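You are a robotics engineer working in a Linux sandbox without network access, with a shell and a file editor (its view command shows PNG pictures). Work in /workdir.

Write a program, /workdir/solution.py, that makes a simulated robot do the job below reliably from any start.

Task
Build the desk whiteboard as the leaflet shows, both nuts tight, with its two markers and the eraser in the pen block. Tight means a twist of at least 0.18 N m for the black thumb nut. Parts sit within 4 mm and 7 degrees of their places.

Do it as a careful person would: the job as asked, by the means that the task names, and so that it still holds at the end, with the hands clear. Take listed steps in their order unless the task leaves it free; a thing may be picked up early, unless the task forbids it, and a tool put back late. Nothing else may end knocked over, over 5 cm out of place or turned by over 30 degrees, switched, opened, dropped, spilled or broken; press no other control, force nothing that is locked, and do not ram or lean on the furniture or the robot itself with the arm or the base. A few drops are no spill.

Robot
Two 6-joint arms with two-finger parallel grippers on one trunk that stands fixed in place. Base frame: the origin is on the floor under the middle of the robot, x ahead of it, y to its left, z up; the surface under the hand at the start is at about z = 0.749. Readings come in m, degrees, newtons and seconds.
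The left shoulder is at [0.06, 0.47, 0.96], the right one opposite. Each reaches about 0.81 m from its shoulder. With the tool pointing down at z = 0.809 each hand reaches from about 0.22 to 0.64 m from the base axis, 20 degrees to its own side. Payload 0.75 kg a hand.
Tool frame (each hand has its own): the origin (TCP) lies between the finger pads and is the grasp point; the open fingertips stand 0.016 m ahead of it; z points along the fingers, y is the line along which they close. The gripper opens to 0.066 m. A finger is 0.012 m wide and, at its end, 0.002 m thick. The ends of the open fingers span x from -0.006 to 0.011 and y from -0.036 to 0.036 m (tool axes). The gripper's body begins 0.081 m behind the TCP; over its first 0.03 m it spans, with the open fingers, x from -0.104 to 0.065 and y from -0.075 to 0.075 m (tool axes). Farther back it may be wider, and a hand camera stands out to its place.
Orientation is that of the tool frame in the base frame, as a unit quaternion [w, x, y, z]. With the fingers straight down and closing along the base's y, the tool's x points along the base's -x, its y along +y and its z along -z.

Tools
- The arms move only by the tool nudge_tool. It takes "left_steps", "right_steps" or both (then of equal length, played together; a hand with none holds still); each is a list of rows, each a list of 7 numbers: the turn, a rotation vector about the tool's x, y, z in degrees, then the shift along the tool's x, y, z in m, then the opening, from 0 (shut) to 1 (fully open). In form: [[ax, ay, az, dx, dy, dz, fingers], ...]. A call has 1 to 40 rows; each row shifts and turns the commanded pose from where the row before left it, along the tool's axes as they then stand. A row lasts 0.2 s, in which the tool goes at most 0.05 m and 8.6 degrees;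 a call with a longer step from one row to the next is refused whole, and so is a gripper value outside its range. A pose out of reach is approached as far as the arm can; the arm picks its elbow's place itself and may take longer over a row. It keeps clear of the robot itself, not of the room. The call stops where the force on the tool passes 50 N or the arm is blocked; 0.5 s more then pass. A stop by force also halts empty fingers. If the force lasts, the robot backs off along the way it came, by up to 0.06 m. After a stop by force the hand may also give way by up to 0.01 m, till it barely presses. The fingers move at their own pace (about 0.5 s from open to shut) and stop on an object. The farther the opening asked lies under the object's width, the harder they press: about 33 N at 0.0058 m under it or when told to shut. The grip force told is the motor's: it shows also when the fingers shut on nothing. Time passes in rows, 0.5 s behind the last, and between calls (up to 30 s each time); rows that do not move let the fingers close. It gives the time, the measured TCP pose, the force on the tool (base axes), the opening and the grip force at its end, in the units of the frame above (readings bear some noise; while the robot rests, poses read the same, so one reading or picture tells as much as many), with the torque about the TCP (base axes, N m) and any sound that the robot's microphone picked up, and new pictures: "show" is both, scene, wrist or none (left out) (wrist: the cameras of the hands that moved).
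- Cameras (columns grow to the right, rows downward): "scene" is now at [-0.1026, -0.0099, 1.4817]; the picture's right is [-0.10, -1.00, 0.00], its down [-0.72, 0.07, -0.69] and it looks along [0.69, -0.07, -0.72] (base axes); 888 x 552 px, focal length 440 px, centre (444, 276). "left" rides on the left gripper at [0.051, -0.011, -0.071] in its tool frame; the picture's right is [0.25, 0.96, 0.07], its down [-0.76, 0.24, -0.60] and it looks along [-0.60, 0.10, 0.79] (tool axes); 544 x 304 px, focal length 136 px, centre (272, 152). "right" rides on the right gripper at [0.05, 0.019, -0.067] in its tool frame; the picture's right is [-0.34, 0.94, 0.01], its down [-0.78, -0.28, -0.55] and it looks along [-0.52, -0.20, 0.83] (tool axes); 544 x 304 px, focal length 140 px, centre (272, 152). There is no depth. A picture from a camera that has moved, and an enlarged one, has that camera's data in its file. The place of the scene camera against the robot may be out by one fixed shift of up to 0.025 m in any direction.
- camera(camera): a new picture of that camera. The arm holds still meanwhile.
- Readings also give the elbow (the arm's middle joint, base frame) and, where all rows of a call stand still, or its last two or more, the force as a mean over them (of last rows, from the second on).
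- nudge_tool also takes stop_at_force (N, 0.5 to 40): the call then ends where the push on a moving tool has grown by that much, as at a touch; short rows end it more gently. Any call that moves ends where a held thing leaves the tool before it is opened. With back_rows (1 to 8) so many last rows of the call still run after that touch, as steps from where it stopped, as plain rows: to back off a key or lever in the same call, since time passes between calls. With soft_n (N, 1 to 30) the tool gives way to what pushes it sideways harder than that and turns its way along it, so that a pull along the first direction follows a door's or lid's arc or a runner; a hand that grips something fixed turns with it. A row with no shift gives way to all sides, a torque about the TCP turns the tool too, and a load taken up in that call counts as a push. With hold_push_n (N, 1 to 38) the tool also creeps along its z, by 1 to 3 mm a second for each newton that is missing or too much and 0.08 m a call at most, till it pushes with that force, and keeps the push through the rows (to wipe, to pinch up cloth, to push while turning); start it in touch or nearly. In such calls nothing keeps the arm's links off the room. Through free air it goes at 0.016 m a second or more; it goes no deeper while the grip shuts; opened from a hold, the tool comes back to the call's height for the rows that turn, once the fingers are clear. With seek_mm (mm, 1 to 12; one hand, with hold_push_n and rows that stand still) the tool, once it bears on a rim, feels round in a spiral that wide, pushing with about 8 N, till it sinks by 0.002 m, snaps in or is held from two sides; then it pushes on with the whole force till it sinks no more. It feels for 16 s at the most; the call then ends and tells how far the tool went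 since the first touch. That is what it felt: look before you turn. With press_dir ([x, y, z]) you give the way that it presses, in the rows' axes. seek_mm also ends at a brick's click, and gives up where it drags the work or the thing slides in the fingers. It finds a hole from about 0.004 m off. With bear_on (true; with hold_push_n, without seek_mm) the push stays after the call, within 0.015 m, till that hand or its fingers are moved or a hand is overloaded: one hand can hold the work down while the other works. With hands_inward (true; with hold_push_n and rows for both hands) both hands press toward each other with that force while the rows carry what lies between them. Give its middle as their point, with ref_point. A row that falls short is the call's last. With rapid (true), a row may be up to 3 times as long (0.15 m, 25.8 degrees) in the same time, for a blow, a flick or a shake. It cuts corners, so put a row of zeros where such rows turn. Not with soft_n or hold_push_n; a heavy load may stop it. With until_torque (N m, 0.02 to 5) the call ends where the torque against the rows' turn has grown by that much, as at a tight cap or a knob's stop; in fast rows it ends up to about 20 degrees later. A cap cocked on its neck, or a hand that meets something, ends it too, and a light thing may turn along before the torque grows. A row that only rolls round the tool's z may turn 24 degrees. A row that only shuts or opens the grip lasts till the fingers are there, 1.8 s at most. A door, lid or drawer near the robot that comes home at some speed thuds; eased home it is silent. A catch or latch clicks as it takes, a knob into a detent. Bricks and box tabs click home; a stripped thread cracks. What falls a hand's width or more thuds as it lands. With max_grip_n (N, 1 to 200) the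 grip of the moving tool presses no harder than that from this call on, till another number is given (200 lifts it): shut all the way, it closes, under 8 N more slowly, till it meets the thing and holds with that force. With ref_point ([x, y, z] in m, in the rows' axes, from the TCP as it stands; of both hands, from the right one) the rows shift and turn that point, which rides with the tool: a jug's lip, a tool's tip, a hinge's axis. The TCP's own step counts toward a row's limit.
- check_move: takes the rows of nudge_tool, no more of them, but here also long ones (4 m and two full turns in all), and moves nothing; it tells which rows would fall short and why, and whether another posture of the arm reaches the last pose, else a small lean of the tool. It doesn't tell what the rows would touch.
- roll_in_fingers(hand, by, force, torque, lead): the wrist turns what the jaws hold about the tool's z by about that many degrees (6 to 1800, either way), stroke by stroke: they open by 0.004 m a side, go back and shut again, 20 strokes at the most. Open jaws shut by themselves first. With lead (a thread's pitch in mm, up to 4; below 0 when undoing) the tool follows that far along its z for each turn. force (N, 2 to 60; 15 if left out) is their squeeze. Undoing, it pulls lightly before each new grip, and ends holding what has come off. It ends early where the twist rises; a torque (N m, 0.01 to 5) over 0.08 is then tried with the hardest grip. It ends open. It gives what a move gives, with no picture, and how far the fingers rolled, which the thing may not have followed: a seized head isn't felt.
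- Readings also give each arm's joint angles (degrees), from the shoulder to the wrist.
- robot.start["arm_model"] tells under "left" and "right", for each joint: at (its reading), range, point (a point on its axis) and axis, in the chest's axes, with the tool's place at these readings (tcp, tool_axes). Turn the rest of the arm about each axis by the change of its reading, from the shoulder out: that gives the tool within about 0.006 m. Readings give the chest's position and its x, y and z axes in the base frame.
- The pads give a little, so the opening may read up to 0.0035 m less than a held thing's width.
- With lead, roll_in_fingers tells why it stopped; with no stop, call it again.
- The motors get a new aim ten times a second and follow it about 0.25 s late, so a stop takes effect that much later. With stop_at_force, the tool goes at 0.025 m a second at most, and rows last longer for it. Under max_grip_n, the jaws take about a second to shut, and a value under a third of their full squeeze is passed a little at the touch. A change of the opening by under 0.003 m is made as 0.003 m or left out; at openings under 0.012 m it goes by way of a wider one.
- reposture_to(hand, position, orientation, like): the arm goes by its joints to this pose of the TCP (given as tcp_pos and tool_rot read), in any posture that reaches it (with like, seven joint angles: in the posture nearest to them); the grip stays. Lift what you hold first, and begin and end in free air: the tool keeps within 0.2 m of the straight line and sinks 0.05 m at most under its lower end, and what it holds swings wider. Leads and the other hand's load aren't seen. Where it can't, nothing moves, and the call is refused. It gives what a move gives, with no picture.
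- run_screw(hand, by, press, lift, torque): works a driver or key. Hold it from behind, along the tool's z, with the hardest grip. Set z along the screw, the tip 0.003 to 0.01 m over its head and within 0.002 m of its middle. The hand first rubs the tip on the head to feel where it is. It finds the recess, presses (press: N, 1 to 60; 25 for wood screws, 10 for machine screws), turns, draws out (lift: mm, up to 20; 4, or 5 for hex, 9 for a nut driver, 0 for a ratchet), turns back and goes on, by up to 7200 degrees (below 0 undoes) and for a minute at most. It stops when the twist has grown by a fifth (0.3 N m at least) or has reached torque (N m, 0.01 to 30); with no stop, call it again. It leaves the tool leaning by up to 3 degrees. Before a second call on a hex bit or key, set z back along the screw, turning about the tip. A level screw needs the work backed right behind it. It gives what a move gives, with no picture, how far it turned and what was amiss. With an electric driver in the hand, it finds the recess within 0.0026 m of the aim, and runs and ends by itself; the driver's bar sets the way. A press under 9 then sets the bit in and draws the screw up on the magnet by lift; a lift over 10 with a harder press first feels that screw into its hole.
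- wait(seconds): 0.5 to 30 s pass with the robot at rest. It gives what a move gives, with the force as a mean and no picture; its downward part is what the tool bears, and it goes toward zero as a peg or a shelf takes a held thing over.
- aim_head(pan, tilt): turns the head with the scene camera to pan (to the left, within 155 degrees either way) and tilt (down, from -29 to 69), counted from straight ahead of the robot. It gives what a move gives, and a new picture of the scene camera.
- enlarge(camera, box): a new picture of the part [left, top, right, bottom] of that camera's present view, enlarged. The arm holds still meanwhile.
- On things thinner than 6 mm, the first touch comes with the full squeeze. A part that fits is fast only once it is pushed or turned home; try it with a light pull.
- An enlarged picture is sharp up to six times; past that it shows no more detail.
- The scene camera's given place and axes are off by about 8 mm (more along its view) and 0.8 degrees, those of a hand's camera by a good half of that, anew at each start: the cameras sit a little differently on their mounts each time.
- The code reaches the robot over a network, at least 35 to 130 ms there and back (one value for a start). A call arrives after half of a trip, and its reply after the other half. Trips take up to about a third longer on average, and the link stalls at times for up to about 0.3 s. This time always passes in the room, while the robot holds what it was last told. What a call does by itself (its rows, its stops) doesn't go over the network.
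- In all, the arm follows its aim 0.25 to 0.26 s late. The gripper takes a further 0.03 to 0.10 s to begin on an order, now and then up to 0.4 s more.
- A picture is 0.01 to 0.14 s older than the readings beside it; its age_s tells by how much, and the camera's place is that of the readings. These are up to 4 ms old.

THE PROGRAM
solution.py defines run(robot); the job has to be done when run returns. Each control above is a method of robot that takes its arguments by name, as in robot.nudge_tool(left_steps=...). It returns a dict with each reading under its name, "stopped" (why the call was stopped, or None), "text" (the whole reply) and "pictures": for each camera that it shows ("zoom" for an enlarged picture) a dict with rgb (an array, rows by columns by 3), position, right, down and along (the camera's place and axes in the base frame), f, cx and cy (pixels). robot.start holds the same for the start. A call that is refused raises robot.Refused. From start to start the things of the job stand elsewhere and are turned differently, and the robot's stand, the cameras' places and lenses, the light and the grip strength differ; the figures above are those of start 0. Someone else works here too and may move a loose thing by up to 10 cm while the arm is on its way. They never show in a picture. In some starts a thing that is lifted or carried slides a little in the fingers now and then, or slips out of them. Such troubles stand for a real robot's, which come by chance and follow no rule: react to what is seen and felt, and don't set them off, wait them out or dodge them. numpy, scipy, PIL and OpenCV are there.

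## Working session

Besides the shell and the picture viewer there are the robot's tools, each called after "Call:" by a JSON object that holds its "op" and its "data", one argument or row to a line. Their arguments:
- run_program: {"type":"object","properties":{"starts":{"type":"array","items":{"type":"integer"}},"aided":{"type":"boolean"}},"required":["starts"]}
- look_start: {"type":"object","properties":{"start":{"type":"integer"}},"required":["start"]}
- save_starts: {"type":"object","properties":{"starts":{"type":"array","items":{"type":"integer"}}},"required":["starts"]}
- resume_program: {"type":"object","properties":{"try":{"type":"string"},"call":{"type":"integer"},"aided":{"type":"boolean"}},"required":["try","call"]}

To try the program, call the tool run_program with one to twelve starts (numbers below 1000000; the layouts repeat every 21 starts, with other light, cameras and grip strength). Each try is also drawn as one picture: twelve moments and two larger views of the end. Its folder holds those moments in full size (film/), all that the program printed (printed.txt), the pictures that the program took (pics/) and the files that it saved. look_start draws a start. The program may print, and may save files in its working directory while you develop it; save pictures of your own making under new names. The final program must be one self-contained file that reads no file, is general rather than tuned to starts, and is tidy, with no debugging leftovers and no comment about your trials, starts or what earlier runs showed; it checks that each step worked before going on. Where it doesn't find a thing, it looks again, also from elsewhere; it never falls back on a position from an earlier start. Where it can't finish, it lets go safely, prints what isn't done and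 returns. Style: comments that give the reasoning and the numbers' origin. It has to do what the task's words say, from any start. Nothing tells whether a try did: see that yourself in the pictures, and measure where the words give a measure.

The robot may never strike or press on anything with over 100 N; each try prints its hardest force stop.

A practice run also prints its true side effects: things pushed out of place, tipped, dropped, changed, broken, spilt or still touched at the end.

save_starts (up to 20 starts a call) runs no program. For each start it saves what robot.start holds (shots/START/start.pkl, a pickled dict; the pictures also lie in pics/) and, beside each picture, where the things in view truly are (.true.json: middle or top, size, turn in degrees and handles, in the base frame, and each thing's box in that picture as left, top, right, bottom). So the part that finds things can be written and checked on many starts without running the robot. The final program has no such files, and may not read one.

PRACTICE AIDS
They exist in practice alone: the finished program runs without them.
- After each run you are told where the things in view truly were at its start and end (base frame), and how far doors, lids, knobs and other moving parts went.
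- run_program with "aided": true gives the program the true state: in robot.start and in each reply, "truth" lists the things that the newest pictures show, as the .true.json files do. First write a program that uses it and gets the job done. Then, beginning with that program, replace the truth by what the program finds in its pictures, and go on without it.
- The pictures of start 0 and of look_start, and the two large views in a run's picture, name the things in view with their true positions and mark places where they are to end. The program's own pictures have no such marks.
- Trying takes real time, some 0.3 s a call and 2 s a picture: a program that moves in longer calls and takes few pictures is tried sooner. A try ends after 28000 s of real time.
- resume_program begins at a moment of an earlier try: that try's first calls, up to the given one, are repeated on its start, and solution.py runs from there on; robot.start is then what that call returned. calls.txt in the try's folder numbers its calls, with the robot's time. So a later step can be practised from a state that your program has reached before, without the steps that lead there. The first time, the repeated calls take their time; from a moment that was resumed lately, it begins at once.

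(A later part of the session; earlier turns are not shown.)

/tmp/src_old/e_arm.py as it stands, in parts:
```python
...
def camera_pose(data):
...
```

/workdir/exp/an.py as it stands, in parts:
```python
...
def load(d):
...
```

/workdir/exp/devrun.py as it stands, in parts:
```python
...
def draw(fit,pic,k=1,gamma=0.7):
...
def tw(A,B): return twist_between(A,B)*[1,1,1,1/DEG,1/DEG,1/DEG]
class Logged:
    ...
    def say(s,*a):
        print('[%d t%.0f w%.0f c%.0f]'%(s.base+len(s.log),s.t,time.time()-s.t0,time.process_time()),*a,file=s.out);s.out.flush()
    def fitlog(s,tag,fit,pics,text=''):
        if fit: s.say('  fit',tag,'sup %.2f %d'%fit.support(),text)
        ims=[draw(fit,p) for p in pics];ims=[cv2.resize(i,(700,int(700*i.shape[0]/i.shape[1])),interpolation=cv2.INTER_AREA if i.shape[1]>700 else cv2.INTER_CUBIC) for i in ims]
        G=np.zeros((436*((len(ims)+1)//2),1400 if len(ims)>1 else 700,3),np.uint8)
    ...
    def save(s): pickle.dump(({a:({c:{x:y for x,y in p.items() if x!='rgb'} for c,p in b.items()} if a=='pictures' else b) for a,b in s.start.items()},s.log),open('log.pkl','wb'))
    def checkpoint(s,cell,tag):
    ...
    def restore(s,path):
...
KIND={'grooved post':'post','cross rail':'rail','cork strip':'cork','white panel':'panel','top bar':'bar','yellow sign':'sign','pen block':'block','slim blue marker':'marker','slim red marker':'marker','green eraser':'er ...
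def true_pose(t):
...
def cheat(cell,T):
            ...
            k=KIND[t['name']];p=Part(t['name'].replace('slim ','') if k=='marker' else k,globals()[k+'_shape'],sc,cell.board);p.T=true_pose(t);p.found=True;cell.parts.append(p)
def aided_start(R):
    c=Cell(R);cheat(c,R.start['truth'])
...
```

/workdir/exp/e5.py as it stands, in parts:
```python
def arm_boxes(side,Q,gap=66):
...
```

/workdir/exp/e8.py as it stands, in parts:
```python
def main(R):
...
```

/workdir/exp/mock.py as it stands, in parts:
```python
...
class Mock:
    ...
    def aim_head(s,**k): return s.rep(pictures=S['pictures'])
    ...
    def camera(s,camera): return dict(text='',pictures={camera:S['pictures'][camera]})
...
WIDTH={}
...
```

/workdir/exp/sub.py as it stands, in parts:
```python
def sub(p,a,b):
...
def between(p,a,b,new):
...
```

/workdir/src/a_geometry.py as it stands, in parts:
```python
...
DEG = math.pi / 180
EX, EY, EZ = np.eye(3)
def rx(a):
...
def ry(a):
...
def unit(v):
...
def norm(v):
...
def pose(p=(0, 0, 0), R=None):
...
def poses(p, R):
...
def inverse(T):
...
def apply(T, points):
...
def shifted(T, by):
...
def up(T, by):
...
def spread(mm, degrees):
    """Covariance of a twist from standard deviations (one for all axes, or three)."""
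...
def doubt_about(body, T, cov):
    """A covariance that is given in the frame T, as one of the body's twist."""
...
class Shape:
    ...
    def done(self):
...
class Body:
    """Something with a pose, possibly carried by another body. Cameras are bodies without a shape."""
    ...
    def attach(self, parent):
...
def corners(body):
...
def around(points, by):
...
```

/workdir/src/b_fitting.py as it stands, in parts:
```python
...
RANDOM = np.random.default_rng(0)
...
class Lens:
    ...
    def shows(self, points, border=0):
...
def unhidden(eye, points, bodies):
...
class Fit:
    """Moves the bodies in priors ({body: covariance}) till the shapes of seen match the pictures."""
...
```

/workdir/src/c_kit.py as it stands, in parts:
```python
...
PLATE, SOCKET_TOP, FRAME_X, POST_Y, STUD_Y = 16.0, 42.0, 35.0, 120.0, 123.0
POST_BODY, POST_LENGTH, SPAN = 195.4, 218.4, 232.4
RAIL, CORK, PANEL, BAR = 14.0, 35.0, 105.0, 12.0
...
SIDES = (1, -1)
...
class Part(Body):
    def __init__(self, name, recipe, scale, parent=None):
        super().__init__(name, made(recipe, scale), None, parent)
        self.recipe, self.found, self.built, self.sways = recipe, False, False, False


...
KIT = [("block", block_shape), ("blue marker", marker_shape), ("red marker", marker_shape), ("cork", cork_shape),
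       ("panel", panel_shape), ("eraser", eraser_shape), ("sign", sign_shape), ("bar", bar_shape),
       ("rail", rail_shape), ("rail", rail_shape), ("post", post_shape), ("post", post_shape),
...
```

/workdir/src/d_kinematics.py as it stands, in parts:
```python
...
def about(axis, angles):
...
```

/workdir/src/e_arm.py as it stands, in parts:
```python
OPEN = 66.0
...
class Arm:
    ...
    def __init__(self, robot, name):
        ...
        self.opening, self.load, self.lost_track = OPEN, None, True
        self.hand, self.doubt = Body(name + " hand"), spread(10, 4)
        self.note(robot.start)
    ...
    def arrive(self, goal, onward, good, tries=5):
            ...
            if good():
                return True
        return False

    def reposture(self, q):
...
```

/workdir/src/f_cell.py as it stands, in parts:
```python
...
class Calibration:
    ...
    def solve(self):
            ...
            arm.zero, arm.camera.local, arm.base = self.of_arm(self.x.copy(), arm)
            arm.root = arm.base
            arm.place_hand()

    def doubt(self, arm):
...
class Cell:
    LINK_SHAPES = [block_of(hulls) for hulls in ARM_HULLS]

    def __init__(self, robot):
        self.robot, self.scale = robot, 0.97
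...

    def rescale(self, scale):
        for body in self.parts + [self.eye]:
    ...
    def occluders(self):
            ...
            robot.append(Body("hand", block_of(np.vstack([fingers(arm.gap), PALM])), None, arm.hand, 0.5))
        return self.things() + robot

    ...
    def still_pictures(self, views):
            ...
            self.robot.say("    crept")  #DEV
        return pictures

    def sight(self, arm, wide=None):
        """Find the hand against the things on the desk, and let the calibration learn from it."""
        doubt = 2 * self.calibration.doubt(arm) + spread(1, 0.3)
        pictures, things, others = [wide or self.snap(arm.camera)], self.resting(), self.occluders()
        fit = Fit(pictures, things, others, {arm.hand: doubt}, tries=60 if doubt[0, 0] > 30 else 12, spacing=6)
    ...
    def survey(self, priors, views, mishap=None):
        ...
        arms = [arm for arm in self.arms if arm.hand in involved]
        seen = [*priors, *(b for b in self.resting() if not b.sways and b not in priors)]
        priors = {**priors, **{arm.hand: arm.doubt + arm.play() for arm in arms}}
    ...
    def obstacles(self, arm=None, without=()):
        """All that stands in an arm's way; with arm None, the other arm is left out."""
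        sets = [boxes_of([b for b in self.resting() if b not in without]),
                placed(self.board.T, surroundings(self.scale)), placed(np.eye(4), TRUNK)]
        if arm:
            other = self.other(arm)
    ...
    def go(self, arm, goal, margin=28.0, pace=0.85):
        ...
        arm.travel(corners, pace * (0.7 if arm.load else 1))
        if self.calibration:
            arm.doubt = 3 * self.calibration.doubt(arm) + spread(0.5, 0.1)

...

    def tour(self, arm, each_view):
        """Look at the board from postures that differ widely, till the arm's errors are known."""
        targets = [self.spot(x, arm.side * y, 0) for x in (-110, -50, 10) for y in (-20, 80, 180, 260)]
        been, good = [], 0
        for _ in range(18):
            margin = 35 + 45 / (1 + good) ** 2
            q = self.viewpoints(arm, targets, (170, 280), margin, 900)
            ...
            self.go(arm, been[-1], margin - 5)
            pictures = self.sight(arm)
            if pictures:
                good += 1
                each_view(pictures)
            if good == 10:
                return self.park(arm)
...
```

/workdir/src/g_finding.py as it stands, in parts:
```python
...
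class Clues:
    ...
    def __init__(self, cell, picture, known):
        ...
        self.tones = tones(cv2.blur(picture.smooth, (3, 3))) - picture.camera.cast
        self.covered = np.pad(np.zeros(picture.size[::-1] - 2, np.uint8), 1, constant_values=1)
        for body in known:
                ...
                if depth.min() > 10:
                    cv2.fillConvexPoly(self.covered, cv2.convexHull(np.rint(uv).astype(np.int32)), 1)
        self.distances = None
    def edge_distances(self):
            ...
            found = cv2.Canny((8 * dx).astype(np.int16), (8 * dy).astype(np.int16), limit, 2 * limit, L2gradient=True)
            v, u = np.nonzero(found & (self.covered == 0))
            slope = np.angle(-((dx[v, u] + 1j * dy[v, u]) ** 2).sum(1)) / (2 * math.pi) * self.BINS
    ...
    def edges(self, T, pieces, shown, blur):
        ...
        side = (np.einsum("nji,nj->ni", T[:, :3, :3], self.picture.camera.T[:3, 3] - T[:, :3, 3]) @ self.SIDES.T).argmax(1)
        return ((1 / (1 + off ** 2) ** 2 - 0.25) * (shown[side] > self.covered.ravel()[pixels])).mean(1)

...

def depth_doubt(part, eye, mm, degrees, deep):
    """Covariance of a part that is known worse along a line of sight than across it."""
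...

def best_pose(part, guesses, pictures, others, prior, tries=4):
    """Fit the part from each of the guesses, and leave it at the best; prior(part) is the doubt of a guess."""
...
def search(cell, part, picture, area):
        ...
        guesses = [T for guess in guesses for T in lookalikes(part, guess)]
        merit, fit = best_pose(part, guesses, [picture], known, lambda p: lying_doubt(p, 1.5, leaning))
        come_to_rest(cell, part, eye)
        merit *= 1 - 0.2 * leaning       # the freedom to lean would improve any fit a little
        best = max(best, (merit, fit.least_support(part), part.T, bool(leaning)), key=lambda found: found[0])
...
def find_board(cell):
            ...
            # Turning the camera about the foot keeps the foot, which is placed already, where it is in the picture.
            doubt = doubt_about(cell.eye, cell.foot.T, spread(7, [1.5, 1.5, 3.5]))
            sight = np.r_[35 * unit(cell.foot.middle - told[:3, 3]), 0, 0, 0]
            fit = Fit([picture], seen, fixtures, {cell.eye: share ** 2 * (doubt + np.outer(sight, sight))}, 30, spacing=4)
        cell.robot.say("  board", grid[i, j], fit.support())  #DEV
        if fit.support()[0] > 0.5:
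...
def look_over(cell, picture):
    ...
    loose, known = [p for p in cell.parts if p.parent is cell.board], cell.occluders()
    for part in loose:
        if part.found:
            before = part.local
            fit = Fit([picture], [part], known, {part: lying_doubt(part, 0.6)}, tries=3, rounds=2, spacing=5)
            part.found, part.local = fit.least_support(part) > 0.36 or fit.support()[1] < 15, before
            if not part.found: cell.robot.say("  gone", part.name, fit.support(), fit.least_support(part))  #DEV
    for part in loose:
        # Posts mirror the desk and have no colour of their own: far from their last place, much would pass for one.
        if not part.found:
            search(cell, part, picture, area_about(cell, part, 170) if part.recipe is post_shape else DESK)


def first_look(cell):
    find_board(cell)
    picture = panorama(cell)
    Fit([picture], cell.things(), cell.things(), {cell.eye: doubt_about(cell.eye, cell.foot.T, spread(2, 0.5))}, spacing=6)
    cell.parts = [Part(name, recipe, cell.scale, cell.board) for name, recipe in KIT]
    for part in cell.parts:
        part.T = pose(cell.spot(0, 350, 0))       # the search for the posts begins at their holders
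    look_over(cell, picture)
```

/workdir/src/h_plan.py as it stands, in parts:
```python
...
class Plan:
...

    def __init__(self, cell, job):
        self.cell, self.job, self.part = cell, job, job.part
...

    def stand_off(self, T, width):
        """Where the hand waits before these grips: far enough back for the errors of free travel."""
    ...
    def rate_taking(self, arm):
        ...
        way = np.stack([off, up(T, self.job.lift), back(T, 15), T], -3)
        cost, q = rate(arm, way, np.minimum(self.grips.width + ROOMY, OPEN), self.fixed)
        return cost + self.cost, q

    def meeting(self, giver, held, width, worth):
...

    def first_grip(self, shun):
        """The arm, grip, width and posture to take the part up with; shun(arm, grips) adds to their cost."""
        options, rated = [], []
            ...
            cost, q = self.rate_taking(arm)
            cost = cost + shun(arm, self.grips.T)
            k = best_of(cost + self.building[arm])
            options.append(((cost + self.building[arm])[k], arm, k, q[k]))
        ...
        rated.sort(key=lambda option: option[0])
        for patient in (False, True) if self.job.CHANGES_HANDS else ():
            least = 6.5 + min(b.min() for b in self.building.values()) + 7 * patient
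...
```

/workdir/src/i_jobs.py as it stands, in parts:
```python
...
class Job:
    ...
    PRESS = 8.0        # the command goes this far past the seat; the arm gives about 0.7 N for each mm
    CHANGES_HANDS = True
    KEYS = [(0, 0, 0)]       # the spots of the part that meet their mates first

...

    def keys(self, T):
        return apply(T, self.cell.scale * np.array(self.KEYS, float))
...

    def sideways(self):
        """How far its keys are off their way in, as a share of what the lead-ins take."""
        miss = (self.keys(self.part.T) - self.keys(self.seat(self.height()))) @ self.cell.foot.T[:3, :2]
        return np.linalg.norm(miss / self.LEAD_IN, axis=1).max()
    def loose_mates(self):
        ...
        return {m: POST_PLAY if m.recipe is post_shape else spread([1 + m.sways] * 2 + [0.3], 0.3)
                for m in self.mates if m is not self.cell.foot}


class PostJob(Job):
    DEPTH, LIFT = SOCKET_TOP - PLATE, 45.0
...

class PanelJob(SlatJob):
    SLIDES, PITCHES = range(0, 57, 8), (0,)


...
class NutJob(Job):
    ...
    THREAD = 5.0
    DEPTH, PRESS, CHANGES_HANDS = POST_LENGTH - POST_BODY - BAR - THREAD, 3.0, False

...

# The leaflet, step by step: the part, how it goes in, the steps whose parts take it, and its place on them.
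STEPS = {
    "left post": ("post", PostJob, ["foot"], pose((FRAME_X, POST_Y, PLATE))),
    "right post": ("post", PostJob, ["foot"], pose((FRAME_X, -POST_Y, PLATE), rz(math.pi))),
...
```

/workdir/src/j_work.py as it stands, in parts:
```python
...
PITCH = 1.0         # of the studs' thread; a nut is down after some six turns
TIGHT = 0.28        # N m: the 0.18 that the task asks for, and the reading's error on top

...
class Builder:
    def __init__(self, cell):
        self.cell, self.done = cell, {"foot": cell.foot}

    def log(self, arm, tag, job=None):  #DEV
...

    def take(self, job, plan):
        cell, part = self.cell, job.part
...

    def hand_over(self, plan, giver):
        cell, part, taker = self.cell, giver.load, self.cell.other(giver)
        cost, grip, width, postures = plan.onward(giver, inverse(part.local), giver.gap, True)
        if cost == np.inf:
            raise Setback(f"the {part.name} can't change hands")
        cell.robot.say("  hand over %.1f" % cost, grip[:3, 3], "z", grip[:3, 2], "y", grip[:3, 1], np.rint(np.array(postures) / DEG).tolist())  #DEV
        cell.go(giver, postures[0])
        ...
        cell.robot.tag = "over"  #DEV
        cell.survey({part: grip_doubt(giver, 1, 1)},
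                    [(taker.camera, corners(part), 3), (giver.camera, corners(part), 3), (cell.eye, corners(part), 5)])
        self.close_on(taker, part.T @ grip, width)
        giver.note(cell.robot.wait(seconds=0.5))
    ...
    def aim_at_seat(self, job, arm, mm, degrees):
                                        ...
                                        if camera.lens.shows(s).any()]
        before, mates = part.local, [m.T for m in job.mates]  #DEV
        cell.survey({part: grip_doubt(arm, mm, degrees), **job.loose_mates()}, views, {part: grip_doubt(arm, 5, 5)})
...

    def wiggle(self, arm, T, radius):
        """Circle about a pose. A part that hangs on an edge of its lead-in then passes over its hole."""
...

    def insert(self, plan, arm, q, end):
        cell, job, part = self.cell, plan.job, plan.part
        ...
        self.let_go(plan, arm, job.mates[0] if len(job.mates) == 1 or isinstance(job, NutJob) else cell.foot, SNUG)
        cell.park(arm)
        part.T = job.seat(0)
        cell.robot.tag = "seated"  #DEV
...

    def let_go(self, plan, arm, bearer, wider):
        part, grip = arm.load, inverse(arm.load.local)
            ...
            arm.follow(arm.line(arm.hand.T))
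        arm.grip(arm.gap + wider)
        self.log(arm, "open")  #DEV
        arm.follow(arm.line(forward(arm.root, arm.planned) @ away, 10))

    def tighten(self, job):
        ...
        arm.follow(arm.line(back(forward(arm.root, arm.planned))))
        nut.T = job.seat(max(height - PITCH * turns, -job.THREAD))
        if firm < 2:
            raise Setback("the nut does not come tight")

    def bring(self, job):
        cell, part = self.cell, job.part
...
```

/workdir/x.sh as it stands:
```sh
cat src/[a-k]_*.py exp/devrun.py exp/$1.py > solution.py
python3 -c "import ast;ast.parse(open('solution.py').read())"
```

View /workdir/v/p.png

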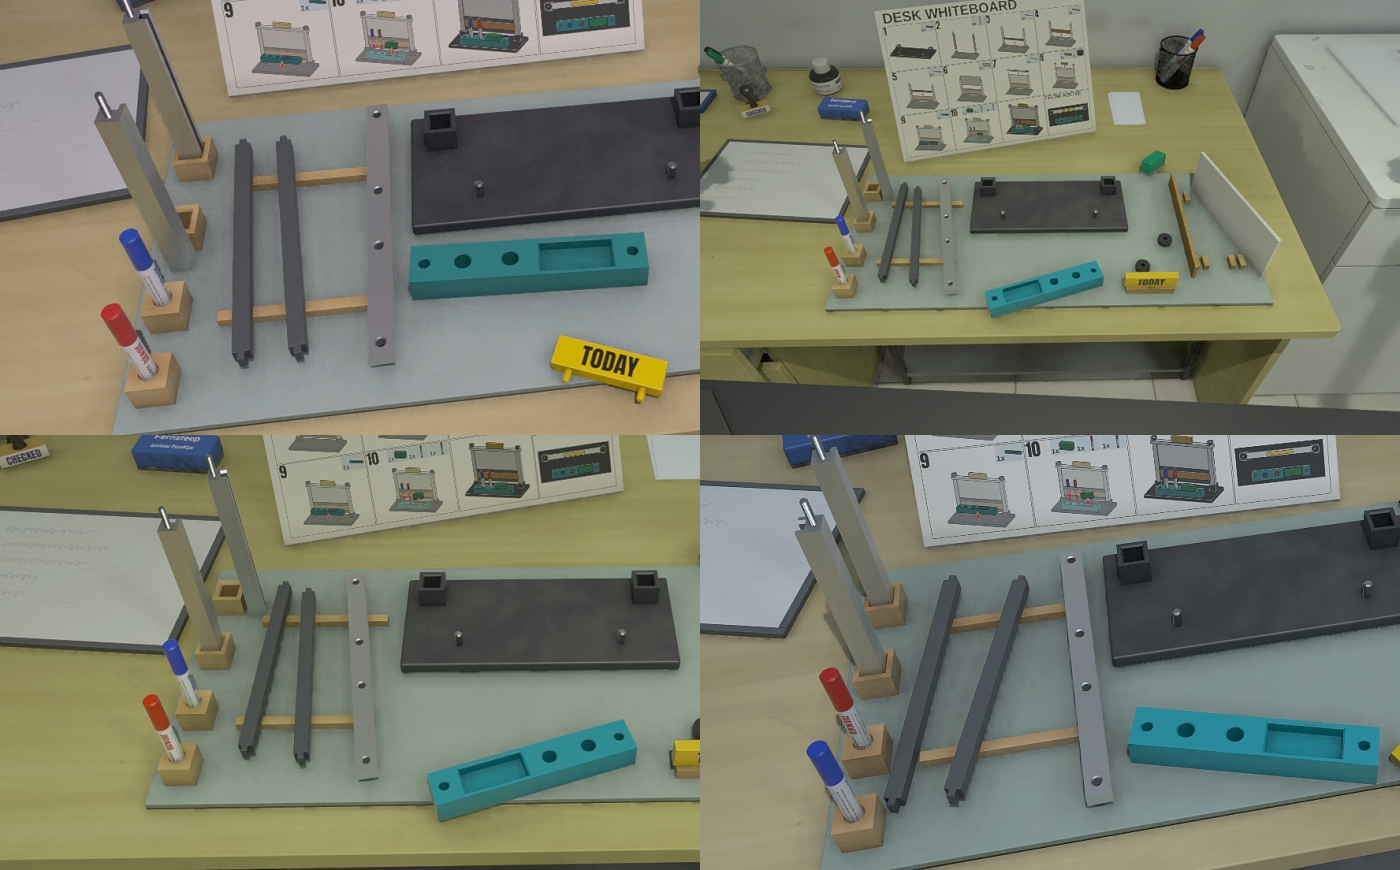

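```bash
cd /workdir && python3 - <<'E'
exec(open('exp/sub.py').read())
f='src/g_finding.py'
sub(f,"np.uint8), 1, constant_values=1)","np.uint8), 1, constant_values=2)")
sub(f,"cv2.convexHull(np.rint(uv).astype(np.int32)), 1)","cv2.convexHull(np.rint(uv).astype(np.int32)), 1 + (body is not cell.board))")
sub(f,"found & (self.covered == 0)","found & (self.covered < 2)")
sub(f,"(shown[side] > self.covered.ravel()[pixels])","(shown[side] & (self.covered.ravel()[pixels] < 2))")
between(f,"def depth_doubt","def best_pose",'''def depth_doubt(body, eye, mm):
    """Covariance of a shift along the line of sight."""
    sight = np.r_[mm * unit(body.middle - eye.T[:3, 3]), 0, 0, 0]
    return np.outer(sight, sight)


''')
between(f,"            doubt = doubt_about(cell.eye, cell.foot.T, spread(7","        cell.robot.say(\"  board\"",'''            doubt = doubt_about(cell.eye, cell.foot.T, spread(7, [1.5, 1.5, 3.5])) + depth_doubt(cell.foot, cell.eye, 35)
            fit = Fit([picture], seen, fixtures, {cell.eye: share ** 2 * doubt}, tries=30, spacing=4)
''')
sub(f,"        merit, fit = best_pose(part, guesses, [picture], known, lambda p: lying_doubt(p, 1.5, leaning))\n","""        best_pose(part, guesses, [picture], known, lambda p: lying_doubt(p, 1.5, leaning))
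        merit, fit = best_pose(part, lookalikes(part, part.T), [picture], known, lambda p: lying_doubt(p, 2.5, leaning), 8)
""")
between(f,"    for part in loose:\n        # Posts mirror",None,'''    for part in loose:
        if not part.found:
            # Posts mirror the desk and have no colour of their own: far from their last place, much passes for one.
            last = part.local
            search(cell, part, picture, area_about(cell, part, 190) if part.recipe is post_shape else DESK)
            if not part.found or any(norm(part.middle - spot) < 12 for spot in part.mirages):
                part.found, part.local = False, last


def first_look(cell):
    find_board(cell)
    picture, fixtures = panorama(cell), cell.things()
    Fit([picture], fixtures, fixtures, {cell.eye: doubt_about(cell.eye, cell.foot.T, spread(2, 0.5))}, spacing=6)
    cell.parts = [Part(name, recipe, cell.scale, cell.board) for name, recipe in KIT]
    for part in cell.parts:
        part.T = pose(cell.spot(0, 350, 0))       # the search for the posts begins round their holders
    for _ in range(2):
        look_over(cell, picture)
    cell.robot.fitlog("first", Fit([picture], cell.things(), cell.things(), {}, tries=1), [picture], big=True)  #DEV


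def look_at(cell, points, part=None):
    """Bring a hand's camera close to these points, on another side than the scene camera and out of its way."""
    middle, eye, options = points.mean(0), cell.eye.T[:3, 3], []
    rays = (points[:8, None] + unit(eye - points[:8])[:, None] * np.arange(50, 500, 50)[:, None]).reshape(-1, 3)
    rays, others = placed(np.eye(4), np.hstack([rays, 0 * rays + 15])), [b for b in cell.resting() if b is not part]
    for arm in cell.arms:
        q = cell.viewpoints(arm, middle, (110, 210), 32, 1200)
        q = q[np.argsort(np.abs(q - arm.planned).max(1))[:30]]
        places = (forward(arm.base, q) @ arm.camera.local)[:, :3, 3]
        for posture, place, room in zip(q, places, clearance(arm_boxes(arm.base, q, OPEN), rays)):
            cost = (4 * (1 - unhidden(place, points, others).mean()) + 1.5 * (room < 0) + norm(place - middle) / 100
                    + 2 * (unit(place - middle) @ unit(eye - middle)) ** 2 + 0.5 * np.abs(posture - arm.planned).max())
            options.append((cost + max(38 - posture[2] / DEG, 0) / 10, arm, posture))
    if not options:
        raise Setback("no hand's camera gets near enough")
    _, arm, posture = min(options, key=lambda option: option[0])
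    cell.park(cell.other(arm))
    arm.opening = OPEN
    cell.go(arm, posture)
    cell.robot.tag = "look"  #DEV
    cell.survey({}, [(arm.camera, None)])
    return arm


def inspect(cell, part):
    """Measure a loose part from two sides, which also shows the way round that it lies."""
    arm = look_at(cell, corners(part), part)
    views = [(cell.eye, around(corners(part), 10)), (arm.camera, around(corners(part), 22), 3)]
    size = part.shape.high - part.shape.low
    if part.recipe in (post_shape, rail_shape):
        ends = apply(part.T, part.shape.middle + np.outer(SIDES, (size / 2 - 15) * (size == size.max())))
        end = ends[0] if part.recipe is post_shape else min(ends, key=lambda end: norm(end - arm.camera.T[:3, 3]))
        views.append((arm.camera, around(end, 25), 4))
    pictures, others = cell.still_pictures(views), cell.occluders()

    def fitted(guesses):
        fit = best_pose(part, guesses, pictures, others, lambda p: lying_doubt(p, 2) + depth_doubt(p, cell.eye, 5), 8)[1]
        cell.robot.fitlog("inspect " + part.name, fit, pictures, "%s least %.2f %.2f %s" % (MERITS[-1], fit.least_support(part, arm.camera), fit.least_support(part, cell.eye), tw(before, part.T)))  #DEV
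        return fit.least_support(part, arm.camera)

    before, leaning = part.T, part.sways
    support = fitted(lookalikes(part, before))
    if leaning or support < 0.55:
        guesses, area = [part.T], area_about(cell, part, 40)
        for picture in pictures[:2]:
            if search(cell, part, picture, area):
                guesses += lookalikes(part, part.T)
        support = fitted(guesses)
    part.found = support > 0.42
    if not part.found:
        part.T = before
        part.mirages.append(part.middle)
        raise Setback(f"the {part.name} is not where it was seen")


def seek(cell, part, views):
    """Look for a part with the hands' cameras, first where the scene camera can't see."""
    spots = cell.spot(*np.mgrid[DESK[0] + 50:DESK[1] - 30:20, DESK[2] + 40:DESK[3] - 30:20, 8:9].reshape(3, -1))
    spots = spots[clearance(placed(poses(spots, np.tile(STANDING, (len(spots), 1, 1))), np.zeros((1, 6))),
                            cell.obstacles()) > 5]
    worth = 1.0 + 30 * ~unhidden(cell.eye.T[:3, 3], spots, cell.resting() + [Body("trunk", block_of(TRUNK[:3]))])
    for spot in part.mirages:
        worth += 200 * (np.linalg.norm((spots - spot)[:, :2], axis=1) < 40)
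    close = np.linalg.norm(spots[:, None] - spots, axis=2) < 70
    for _ in range(views):
        near = close[np.argmax(close @ worth)]
        targets = spots[RANDOM.choice(len(spots), 16, p=near * worth / (near @ worth))]
        worth[near] *= 0.3
        try:
            arm = look_at(cell, targets)
        except Setback:
            continue
        picture = cell.snap(arm.camera, around(targets, np.ptp(part.shape.corners, axis=0).max() / 2), 3)
        if search(cell, part, picture, DESK):
            break
        worth[picture.shows(spots, 25) & unhidden(arm.camera.T[:3, 3], spots, cell.occluders())] *= 0.01
    for arm in cell.arms:
        cell.park(arm)
''')
sub('src/c_kit.py',"        self.recipe, self.found, self.built, self.sways = recipe, False, False, False\n",'''        self.recipe, self.found = recipe, False
        self.sways = False      # it leans or has play, and so is no landmark
        self.mirages = []       # where the scene camera seemed to show it, and a close look did not
''')
f='src/f_cell.py'
sub(f,"    def rescale(",'''    def landmarks(self):
        return [b for b in self.resting() if not b.sways]

    def rescale(''')
sub(f,"def sight(self, arm, wide=None):","def sight(self, arm):")
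sub(f,"[wide or self.snap(arm.camera)], self.resting(), self.occluders()","[self.snap(arm.camera)], self.landmarks(), self.occluders()")
sub(f,"                return pictures\n        arm.place_hand()\n        return None","                return True\n        arm.place_hand()\n        return False")
sub(f,"(b for b in self.resting() if not b.sways and b not in priors)","(b for b in self.landmarks() if b not in priors)")
sub(f,"def tour(self, arm, each_view):","def tour(self, arm):")
sub(f,'''            pictures = self.sight(arm)
            if pictures:
                good += 1
                each_view(pictures)
''',"            good += self.sight(arm)\n")
sub(f,'''        sets = [boxes_of([b for b in self.resting() if b not in without]),
                placed(self.board.T, surroundings(self.scale)), placed(np.eye(4), TRUNK)]
''','''        sets = [placed(np.eye(4), TRUNK)]
        if self.board.found:
            sets += [boxes_of([b for b in self.resting() if b not in without]), placed(self.board.T, surroundings(self.scale))]
        else:
            sets.append(placed(np.eye(4), spans((200, 1200, -1200, 1200, 0, 1000))))      # no part stands higher
''')
sub(f,"        arm.root = arm.base\n        arm.place_hand()\n        if arm.lost_track","        arm.root, arm.way_out = arm.base, None\n        arm.place_hand()\n        if arm.lost_track")
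sub(f,"        if self.calibration:\n            arm.doubt","        arm.way_out = forward(arm.root, goal)\n        if self.calibration:\n            arm.doubt")
sub(f,"        return self.things() + robot","        return self.things() + robot + [self.DECK]")
sub(f,"    LINK_SHAPES = [block_of(hulls) for hulls in ARM_HULLS]\n","    LINK_SHAPES = [block_of(hulls) for hulls in ARM_HULLS]\n    DECK = Body(\"deck\", block_of(TRUNK[:3]))\n")
sub('src/g_finding.py','[Body("trunk", block_of(TRUNK[:3]))]','[cell.DECK]')
sub('src/e_arm.py',"        self.hand, self.doubt =","        self.way_out = None                       # a pose in free air, a straight line away from the work at hand\n        self.hand, self.doubt =")

f='src/h_plan.py'
between(f,"    def __init__(self, cell, job):","    def stand_off",'''    def __init__(self, cell, job, roomy=ROOMY):
        self.cell, self.job, self.part, self.roomy = cell, job, job.part, roomy
        self.grips = grips = Grips(job.part)
        self.fixed = cell.obstacles(without=[job.part])
        self.own = placed(np.eye(4), job.part.shape.hulls)
        self.cost = np.where(clearance(hand_boxes(grips.T[0], grips.width + ROOMY), self.own) > 5, grips.cost, np.inf)
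        self.building = {arm: self.cost + self.rate_building(arm, grips.T, grips.width)[0].min(0) for arm in cell.arms}

''')
sub(f,"np.minimum(self.grips.width + ROOMY, OPEN), self.fixed)\n        return cost + self.cost, q\n",'''np.minimum(self.grips.width + self.roomy, OPEN), self.fixed)
        for failed in self.part.bad_grips:
            cost += 4 * (np.abs((T - failed) * [50, 50, 50, 1]).max((-1, -2)) < 20)
        return cost + self.cost, q

    def outlook(self):
        """What the whole job will roughly cost."""
        changed = min(cost.min() for cost in self.building.values()) + (8 if self.job.CHANGES_HANDS else np.inf)
        return min((self.rate_taking(arm)[0] + np.minimum(self.building[arm], changed)).min() for arm in self.cell.arms)
''')
sub(f,'''    def first_grip(self, shun):
        """The arm, grip, width and posture to take the part up with; shun(arm, grips) adds to their cost."""''','''    def first_grip(self):
        """The arm, grip, width and posture to take the part up with."""''')
sub(f,"            cost = cost + shun(arm, self.grips.T)\n","")
sub(f,"self.job.CHANGES_HANDS","self.part.recipe is not nut_shape")
sub('src/c_kit.py',"        self.mirages = []  ","        self.bad_grips = []     # tool poses at which the fingers did not get it\n        self.mirages = []  ")

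f='src/i_jobs.py'
sub(f,"    CHANGES_HANDS = True\n","")
sub(f,"DEPTH, PRESS, CHANGES_HANDS = POST_LENGTH - POST_BODY - BAR - THREAD, 3.0, False","DEPTH, PRESS = POST_LENGTH - POST_BODY - BAR - THREAD, 3.0")
sub(f,"    def keys(self, T):",'''    def entry(self, start, end):
        """The way from one height to another on which the part meets its mates: pairs of height and side step."""
        return [(height, np.eye(4)) for height in np.linspace(start, end, 7)]

    def bearer(self):
        return self.mates[0]

    def keys(self, T):''')
sub(f,"if m is not self.cell.foot}","if m in self.cell.parts}")
sub(f,"class PostJob(Job):",'''class RestJob(Job):
    """A part is set down on the framing board, to be taken up again."""

    PRESS, LEAD_IN = 2.0, (4.0, 4.0)


class PostJob(Job):''')
sub(f,'''

class PanelJob''','''
    def bearer(self):
        return self.cell.foot

    def entry(self, start, end):
        # Lengthwise there is 0.8 mm of play and no lead-in. So the left end goes in first, 2 mm short of
        # its groove's bottom; pushed against that, it leaves the right end all the play there is.
        if self.DEPTH:
            return super().entry(start, end)
        stations = np.array([(start + 5, -1.6, -2.4), (start - 3, -1.6, -2.4), (start - 3, 2.6, -2.4),
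                             (start - 13, 2.6, -2.4), (end, 0, 0)])
        rows = np.array([np.interp(range(15), (0, 4, 7, 11, 14), column) for column in stations.T]).T
        return [(height, pose(y * EY, rx(roll * DEG))) for height, y, roll in rows]


class PanelJob''')

f='src/j_work.py'
sub(f,'''        self.cell, self.done = cell, {"foot": cell.foot}
''','''        self.cell, self.done, self.job = cell, {}, None
''')
between(f,"    def take(self","    def hand_over",'''    def take(self, plan):
        cell, part = self.cell, plan.part
        arm, grip, width, q = plan.first_grip()
        cell.park(cell.other(arm))
        arm.opening = min(width + plan.roomy, OPEN)
        globals().get("WIDTH", {})[arm.name] = 0  #DEV
        part.bad_grips.append(part.T @ grip)      # till it has proved good
        cell.go(arm, q)
        self.log(arm, "pre")  #DEV
        cell.robot.tag = "take"  #DEV
        before = part.T
        fit = cell.survey({part: lying_doubt(part, 1.2)},
                          [(arm.camera, None), (arm.camera, corners(part), 3), (cell.eye, corners(part), 5)])
        cell.robot.say("    moved", tw(before, part.T), "least %.2f" % fit.least_support(part))  #DEV
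        if fit.least_support(part) < 0.38:
            part.T = before
            raise Setback(f"the {part.name} is no longer where it was")
        T = part.T @ grip
        self.close_on(arm, T, width)
        part.attach(arm.hand)
        arm.load, arm.way_out = part, up(T, plan.job.lift)
        arm.follow(arm.line(arm.way_out, 6), 0.5)
        self.log(arm, "lifted")  #DEV
        self.check_grip(arm)
        part.bad_grips, part.mirages = [], []

    def measure_load(self, arm, doubt, views, mates=()):
        """See how a part sits in the fingers; it may have slid."""
        part = arm.load
        before = part.local  #DEV
        for mm, degrees in ((5, 7), (14, 12)):
            fit = self.cell.survey({part: grip_doubt(arm, *doubt), **dict(mates)}, views, {part: grip_doubt(arm, mm, degrees)})
            self.cell.robot.say("    slid", tw(pose(PAD), part.local @ inverse(before) @ pose(PAD)), "least %.2f" % fit.least_support(part))  #DEV
            if arm.gap < EMPTY:
                raise Setback(f"the {part.name} has slipped out of the fingers")
            if fit.least_support(part) > 0.38:
                return
        raise Setback(f"the {part.name} is not to be made out in the fingers")

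    def check_grip(self, arm):
        self.cell.robot.tag = "held"  #DEV
        self.measure_load(arm, (0.6, 3), [(arm.camera, corners(arm.load), 3), (self.cell.eye, corners(arm.load), 5)])

''')
between(f,"        cell.survey({part: grip_doubt(giver, 1, 1)}","        self.close_on(taker",'''        self.measure_load(giver, (1, 1), [(camera, corners(part), 4) for camera in (taker.camera, giver.camera, cell.eye)])
''')
between(f,"        before, mates = part.local,","    def wiggle",'''        mates = [m.T for m in job.mates]  #DEV
        self.measure_load(arm, (mm, degrees), views, job.loose_mates())
        self.follow_posts()
        cell.robot.say("    mates", *[tw(T, m.T) for T, m in zip(mates, job.mates) if m in cell.parts])  #DEV

    def follow_posts(self):
        for job in self.done.values():
            if isinstance(job, SlatJob):
                job.part.T = job.seat(0)

    def lower(self, job, arm, low, pitch):
        """Bring the part from over its place down to low over its seat."""
        def tool(height, step=np.eye(4)):
            return job.guide(height, low, pitch) @ step @ inverse(job.part.local)

        def behind():
            return arm.hand.T[2, 3] - forward(arm.root, arm.planned)[2, 3]

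        def inside():
            self.cell.robot.tag = "inside"  #DEV
            self.aim_at_seat(job, arm, 1.0, 1.5)
            self.log(arm, "inside?", job)  #DEV
            return job.height() < height + 3.5

        height = max(low, job.depth - 10)
        way = job.entry(job.depth + 3, height)
        for _ in range(3):
            over = tool(way[0][0] + 7, way[0][1])
            arm.follow(arm.line(up(over, 8)) + arm.line(over, 5, up(over, 8)), 0.4)
            self.log(arm, "near", job)  #DEV
            self.cell.robot.tag = "near"  #DEV
            self.aim_at_seat(job, arm, 0.6, 0.6)
            arm.arrive(tool(*way[0]), -7 * EZ, lambda: job.sideways(way[0][1]) < 1)
            self.log(arm, "entry", job)  #DEV
            arm.follow([arm.posture(tool(*row)) for row in way[1:]])
            self.log(arm, "to %.0f" % height, job)  #DEV
            for radius in (2, 3, 4, 0):
                entered = behind() < 3 and inside()
                if entered or not radius:
                    break
                self.wiggle(arm, tool(height), radius)
                self.log(arm, "wiggle", job)  #DEV
            if entered and job.sideways() < 4:
                break
        else:
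            raise Setback(f"the {job.part.name} does not go in")
        while height > low:
            heights = np.linspace(height, max(low, height - 20), 6)
            height = heights[-1]
            weak = {"max_grip_n": 4} if pitch and height < low + 60 else {}
            arm.follow([arm.posture(tool(h)) for h in heights[1:]], **weak)
            self.log(arm, "to %.0f" % height, job)  #DEV
            for radius in (2, 3, 4):
                if behind() < 3.5:
                    break
                self.wiggle(arm, tool(height + max(0, behind() - 6)), radius)
                arm.follow(arm.line(tool(height), 4))
                self.log(arm, "wiggle", job)  #DEV
            if behind() > 5 and height > low + 12:
                raise Setback(f"the {job.part.name} sticks on its way in")
        if low == 0 and not pitch:
            arm.follow(arm.line(tool(-job.PRESS), 4))
            self.log(arm, "pressed", job)  #DEV

''')
between(f,"    def insert(self","    def let_go",'''    def insert(self, plan, arm, end):
        self.lower(plan.job, arm, *end)
        self.let_go(plan, arm, plan.job.bearer(), SNUG)
        self.cell.park(arm)

    def check_seated(self, job, height=0.0):
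        cell, part, mates = self.cell, job.part, job.loose_mates()
        part.T = job.seat(height)
        cell.robot.tag = "seated"  #DEV
        fit = cell.survey({part: spread([0.7, 0.7, 2], [0.7, 0.7, 0.4]), **mates}, [(cell.eye, around(corners(part), 30))],
                          {part: spread([0.7, 0.7, 15], [4, 1, 0.5])})
        cell.robot.say("  seated", tw(job.seat(height), part.T), "h %.1f" % job.height(), "sup %.2f least %.2f" % (fit.support(part)[0], fit.least_support(part)))  #DEV
        self.follow_posts()
        if fit.least_support(part) < 0.35 or job.height() > height + 3.5:
            part.attach(cell.board)
            part.sways = True
            raise Setback(f"the {part.name} is not in its place")

''')
sub(f,'''        arm.grip(arm.gap + wider)
        self.log(arm, "open")  #DEV
        arm.follow(arm.line(forward(arm.root, arm.planned) @ away, 10))
''','''        arm.way_out = forward(arm.root, arm.planned) @ away
        arm.grip(arm.gap + wider)
        self.log(arm, "open")  #DEV
        arm.follow(arm.line(arm.way_out, 10))
''')
between(f,"    def bring(self",None,'''    def bring(self, plan):
        cell, part = self.cell, plan.part
        if not self.holder(part):
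            self.take(plan)
        for _ in range(7):
            arm = self.holder(part)
            cost, q, end = plan.rate_building(arm, plan.grips.turns @ inverse(part.local), arm.gap)
            k = np.argmin(cost + 0.3 * np.abs(q - arm.planned).max(1))
            cell.robot.say("  build", arm.name, "%.1f" % cost[k], "end", end[k], np.rint(q[k] / DEG))  #DEV
            if not cost[k] < plan.building[cell.other(arm)].min() + 9:
                onward = plan.onward(arm, inverse(part.local), arm.gap, True)
                if onward[0] < cost[k] + 3:
                    self.hand_over(plan, arm, *onward[1:])
                    continue
                if cost[k] == np.inf:
                    break
            part.local = part.local @ inverse(plan.grips.turns[k])
            cell.park(cell.other(arm))
            cell.go(arm, q[k])
            cell.robot.tag = "hover"  #DEV
            before = corners(part) - arm.hand.T[:3, 3]
            self.aim_at_seat(plan.job, arm, 1.5, 2.5)
            # If it has slid on the way, the hand may no longer have room to put it in.
            slid = np.abs(corners(part) - arm.hand.T[:3, 3] - before).max() > 4
            cost, _, ends = plan.rate_building(arm, inverse(part.local)[None], arm.gap)
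            if not slid or cost[0] < np.inf:
                return self.insert(plan, arm, ends[0] if slid else end[k])
        raise Setback(f"the {part.name} can't be put in as it is held")

    def set_aside(self, part, later=None):
        """Set a part down on a free spot of the board, if possible one from which the plan later is easy."""
        cell, arm, before = self.cell, self.holder(part), part.local
        taken = joined([boxes_of([b for b in cell.resting() if b not in (part, cell.board)]),
                        placed(cell.board.T, cell.board.shape.hulls[1:]), placed(np.eye(4), grown(TRUNK, 50))])
        options = []
        for R in [STANDING] + [LYING, LYING.T, UPSIDE_DOWN] * bool(arm):
            xyz = RANDOM.uniform((-200, -300, 0), (60, 300, 0), (1500, 3)) - EZ * (part.shape.corners @ R[2]).min() / cell.scale
            places = poses(xyz, about(2, RANDOM.uniform(-math.pi, math.pi, len(xyz))) @ R)
            T = cell.board.T @ poses(cell.scale * xyz, places[:, :3, :3])
            room = clearance(placed(T, part.shape.hulls), taken, 40)
            # Both arms reach best straight ahead of the robot, at about 0.4 m.
            dislike = np.where(room > 8, 4000 / np.maximum(room, 1) + np.linalg.norm(T[:, :2, 3] - (400, 0), axis=1), np.inf)
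            for _ in range(6):
                k = np.argmin(dislike)
                if dislike[k] == np.inf or options and min(option[0] for option in options) < 16:
                    break
                dislike += 150 * (np.linalg.norm(xyz - xyz[k], axis=1) < 50)
                plan = Plan(cell, RestJob(cell, part, [cell.board], places[k]), later.roomy if later else ROOMY)
                cost = plan.rate_building(arm, plan.grips.turns @ inverse(before), arm.gap)[0].min() if arm else plan.outlook()
                if later and cost < np.inf:
                    part.T = T[k]
                    cost, part.local = cost + later.outlook(), before
                options.append((cost, plan))
        cost, plan = min(options + [(np.inf, None)], key=lambda option: option[0])
        cell.robot.say("  aside", part.name, np.array([o[0] for o in options]), plan and plan.job.place[:3, 3])  #DEV
        if cost < np.inf:
            self.bring(plan)
            part.T, part.sways = plan.job.seat(0), False
        return cost < np.inf

    def fetch(self, name):
        """The plan for a step, with the loose part that is the easiest to have for it."""
        cell = self.cell
        kind, Kind, mates, place = STEPS[name]
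        mates = [self.done[mate].part for mate in mates] or [cell.foot]
        parts = [p for p in cell.parts if p.name == kind and p.parent is cell.board]
        look_over(cell, panorama(cell))
        if not any(p.found for p in parts):
            seek(cell, parts[0], 10)
        plans = [Plan(cell, Kind(cell, p, mates, place)) for p in parts if p.found]
        if not plans:
            raise Setback(f"the {kind} is not to be found")
        plan = min(plans, key=Plan.outlook) if len(plans) > 1 else plans[0]
        inspect(cell, plan.part)
        if not any(np.isfinite(plan.rate_taking(arm)[0]).any() for arm in cell.arms):
            plan.roomy = SNUG
        return plan

    def step(self, name):
        """One try at a step of the leaflet, from where the last try has left it."""
        cell = self.cell
        if self.job is None or self.job.part.parent is cell.board:
            plan = self.fetch(name)
            self.job = plan.job
            # A nut is too small for two hands at once: it changes hands by way of the board.
            if plan.part.recipe is nut_shape and plan.outlook() > 14 and self.set_aside(plan.part, plan):
                inspect(cell, plan.part)
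            self.bring(plan)
        elif self.holder(self.job.part):
            self.bring(Plan(cell, self.job))
        job = self.job
        job.part.sways = not isinstance(job, BlockJob)
        self.check_seated(job)
        if isinstance(job, NutJob):
            self.tighten(job)
            self.check_seated(job, -job.THREAD)
        self.done[name], self.job = job, None

    def clear_the_back(self):
        """Fetch what lies behind the foot, where the frame will bar the way to it."""
        cell = self.cell
        for part in cell.parts:
            x, y, _ = apply(inverse(cell.foot.T), part.middle)
            if self.holder(part):
                self.set_aside(part)
            elif part.found and x > FRAME_X and abs(y) < 175:
                inspect(cell, part)
                self.set_aside(part)

    def recover(self):
        """After a setback: get the hands into free air. A hand that still has its part keeps it."""
        cell = self.cell
        cell.read_arms()
        for arm in cell.arms:
            if arm.load and (arm.gap < EMPTY or arm.load.parent is not arm.hand):
                if arm.load.parent is arm.hand:
                    arm.load.attach(cell.board)
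                    arm.load.found = False
                arm.load = None
        for arm in sorted(cell.arms, key=lambda arm: bool(arm.load)):
            if arm.lost_track:
                arm.reposture(arm.q)
            if arm.opening == 0:
                arm.grip(0 if arm.load else arm.gap + SNUG, max_grip_n=200)
            way_out, arm.way_out = arm.way_out, None
            if way_out is not None:
                arm.follow(arm.line(way_out))
            if not arm.load:
                cell.park(arm)

    def persist(self, action, tries=7):
        troubles = (Setback, self.cell.robot.Refused)
        for n in range(tries):
            try:
                if n:
                    self.recover()
                # What has failed twice in the same grip is set down and taken anew.
                for arm in self.cell.arms:
                    if n in (2, 4) and arm.load:
                        self.set_aside(arm.load)
                return action()
            except troubles as trouble:
                print("Setback:", trouble)
                self.cell.robot.say("SETBACK", trouble, " < ".join("%s:%d" % (f.name, f.lineno) for f in traceback.extract_tb(trouble.__traceback__)[::-1]))  #DEV
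                if n == tries - 1:
                    raise
''')
sub(f,'''    def hand_over(self, plan, giver):
        cell, part, taker = self.cell, giver.load, self.cell.other(giver)
        cost, grip, width, postures = plan.onward(giver, inverse(part.local), giver.gap, True)
        if cost == np.inf:
            raise Setback(f"the {part.name} can't change hands")
        cell.robot.say("  hand over %.1f" % cost,''','''    def hand_over(self, plan, giver, grip, width, postures):
        cell, part, taker = self.cell, giver.load, self.cell.other(giver)
        cell.robot.say("  hand over",''')
sub(f,"TIGHT = 0.28 ","EMPTY = 2.0         # fingers shut closer than this hold nothing: the thinnest parts read 5 mm\nTIGHT = 0.28 ")
sub(f,'''        nut.T = job.seat(max(height - PITCH * turns, -job.THREAD))
        if firm < 2:''','''        cell.park(arm)
        if firm < 2:''')
f='src/i_jobs.py'
sub(f,'["foot"]','[]')
sub(f,"the steps whose parts take it, and its place on them.","the steps whose parts take it (none: the foot), its place on them.")
sub(f,"def sideways(self):","def sideways(self, step=np.eye(4)):");sub(f,"self.keys(self.seat(self.height())))","self.keys(self.seat(self.height()) @ step))")
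open('src/k_run.py','w').write('''

def get_bearings(cell):
    """Clear the view, find the board and the parts, and learn how the arms' readings are off."""
    if not cell.board.found:
        for arm in cell.arms:
            arm.reposture(arm.q)
            arm.follow(arm.line(up(arm.hand.T, max(1080 - arm.hand.T[2, 3], 0)), 25))
        for arm in cell.arms:
            cell.park(arm)
        # Straight ahead the whole desk is in view; a second try looks from a little aside.
        reply = cell.robot.aim_head(pan=RANDOM.uniform(-4, 4), tilt=45)
        cell.eye.T = camera_pose(reply["pictures"]["scene"])
        first_look(cell)
        cell.calibration = Calibration(cell)
    for arm in cell.arms:
        cell.tour(arm)
    for part in cell.parts:
        if not part.found:
            seek(cell, part, 4)


def run(robot):
    cell = Cell(robot)
    builder = Builder(cell)
    try:
        builder.persist(lambda: get_bearings(cell), 3)
        robot.checkpoint(builder, "cal")  #DEV
        builder.persist(builder.clear_the_back)
        for name in STEPS:
            robot.say("=====", name)  #DEV
            builder.persist(lambda: builder.step(name))
            robot.checkpoint(builder, name)  #DEV
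        print("The whiteboard is built.")
    except (Setback, robot.Refused) as trouble:
        print(f"Giving up, as {trouble}. Not done:", ", ".join(name for name in STEPS if name not in builder.done))
        try:
            builder.recover()
            for arm in cell.arms:
                if arm.load and not builder.set_aside(arm.load):
                    print(f"There is no safe place to let go of the {arm.load.name}.")
        except (Setback, robot.Refused) as trouble:
            print("The hands could not be cleared, as", trouble)
''')
f='exp/devrun.py'
sub(f,"def fitlog(s,tag,fit,pics,text=''):\n        if fit: s.say('  fit',tag,'sup %.2f %d'%fit.support(),text)\n","def fitlog(s,tag,fit,pics,text='',big=False):\n        if fit: s.say('  fit',tag,'sup %.2f %d'%fit.support(),text)\n        if big: return cv2.imwrite('fit/%04d_%s.jpg'%(s.base+len(s.log),tag),draw(fit,pics[0]))\n")
between(f,"def aided_start(R):",None,'''MERITS=[];real_run=globals().get('run')
def run(robot):
    R=Logged(robot);g=globals();g['print']=lambda *a,**k:(__builtins__['print'] if isinstance(__builtins__,dict) else __builtins__.print)(*a,**{'file':R.out,**k})
    try: main(R)
    except Exception as e: R.say('CRASH',repr(e),' < '.join('%s:%d'%(f.name,f.lineno) for f in traceback.extract_tb(e.__traceback__)[::-1]))
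    R.say('END');R.save()
def resume(R,pattern,only=None):
    b=R.restore(glob.glob('/workdir/runs/'+pattern)[0])
    if not b.done: b.persist(b.clear_the_back)
    for name in [n for n in STEPS if n not in b.done][:only]:
        R.say('=====',name);b.persist(lambda:b.step(name));R.checkpoint(b,name)
''')
open('exp/full.py','w').write("def main(R): real_run(R)\n")
sub('src/f_cell.py',"        been, good = [], 0\n        for _ in range(18):\n","        been, good = [], sum(sight[0] is arm for sight in self.calibration.sights)\n        for _ in range(18):\n")
sub('src/f_cell.py',"if good == 10:","if good >= 10:")
E
cat > exp/mockx.py <<'E'
# perception stand-ins for the kinematic mock
def first_look(cell):
    cheat(cell,TR);cell.board.found=True
    have=[p.name for p in cell.parts]
    for t in TR:
        if t['name'] in KIND and t['tilt']>=2:
            k=KIND[t['name']];p=Part(k,globals()[k+'_shape'],cell.scale,cell.board);p.T=true_pose(t)@pose(R=ry(t['tilt']*DEG) if t['tilt']>15 else np.eye(3));p.T=shifted(p.T,np.array(t['centre'])*1e3-p.middle);p.found=True;cell.parts.append(p)
panorama=lambda c:None
look_over=lambda c,p:None
def inspect(cell,part): look_at(cell,corners(part),part)
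Logged.fitlog=lambda s,tag,fit,pics,text='',big=0:0
Cell.tour=lambda c,a:None
Calibration.solve=lambda s:None
Calibration.doubt=lambda s,a:spread(.5,.1)
def _survey(self,priors,views,mishap=None):
    self.read_arms()
    class F:
        least_support=lambda *a:.7;support=lambda *a:(.7,100)
    return F()
Cell.survey=_survey
_rep=Mock.rep
def rep(s,**k):
    r=_rep(s,**k)
    for h in s.A: r[h+'_ft_torque']=[0,0,.4*(s.g[h]<.027)]
    return r
Mock.rep=rep
_bs=best_swing
def best_swing(cell,nut,width):
    r=_bs(cell,nut,width);WIDTH[r[0].name]=26*cell.scale;return r
E
sh x.sh full && time sh all.sh 5 8; for n in 5 8; do grep -E "=====|SETBACK|CRASH|aside|swing|END|Giving" /tmp/mock$n/out.txt | cut -c1-200 | grep -v "=====" ; done
```

```text
[321 t630 w33 c33]   swing left 104 lean 45 [-50.  42.  43.  43.  80. -73.]
[354 t695 w34 c33]   swing right 104 lean 30 [ 23.  41.  37.  27.  88. -63.]
[467 t923 w37 c36] END
[9 t15 w0 c1]   aside nut [6.4] [-198.11  280.17    0.  ]
[293 t544 w26 c26]   swing right 104 lean 30 [ 34.  41.  36.  27.  89. -61.]
[327 t620 w27 c27]   swing right 296 lean 0 [  24.   15.   73.    0.   92. -150.]
[446 t894 w30 c30] END
real	0m37.161s
user	1m0.251s
sys	0m6.118s
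```

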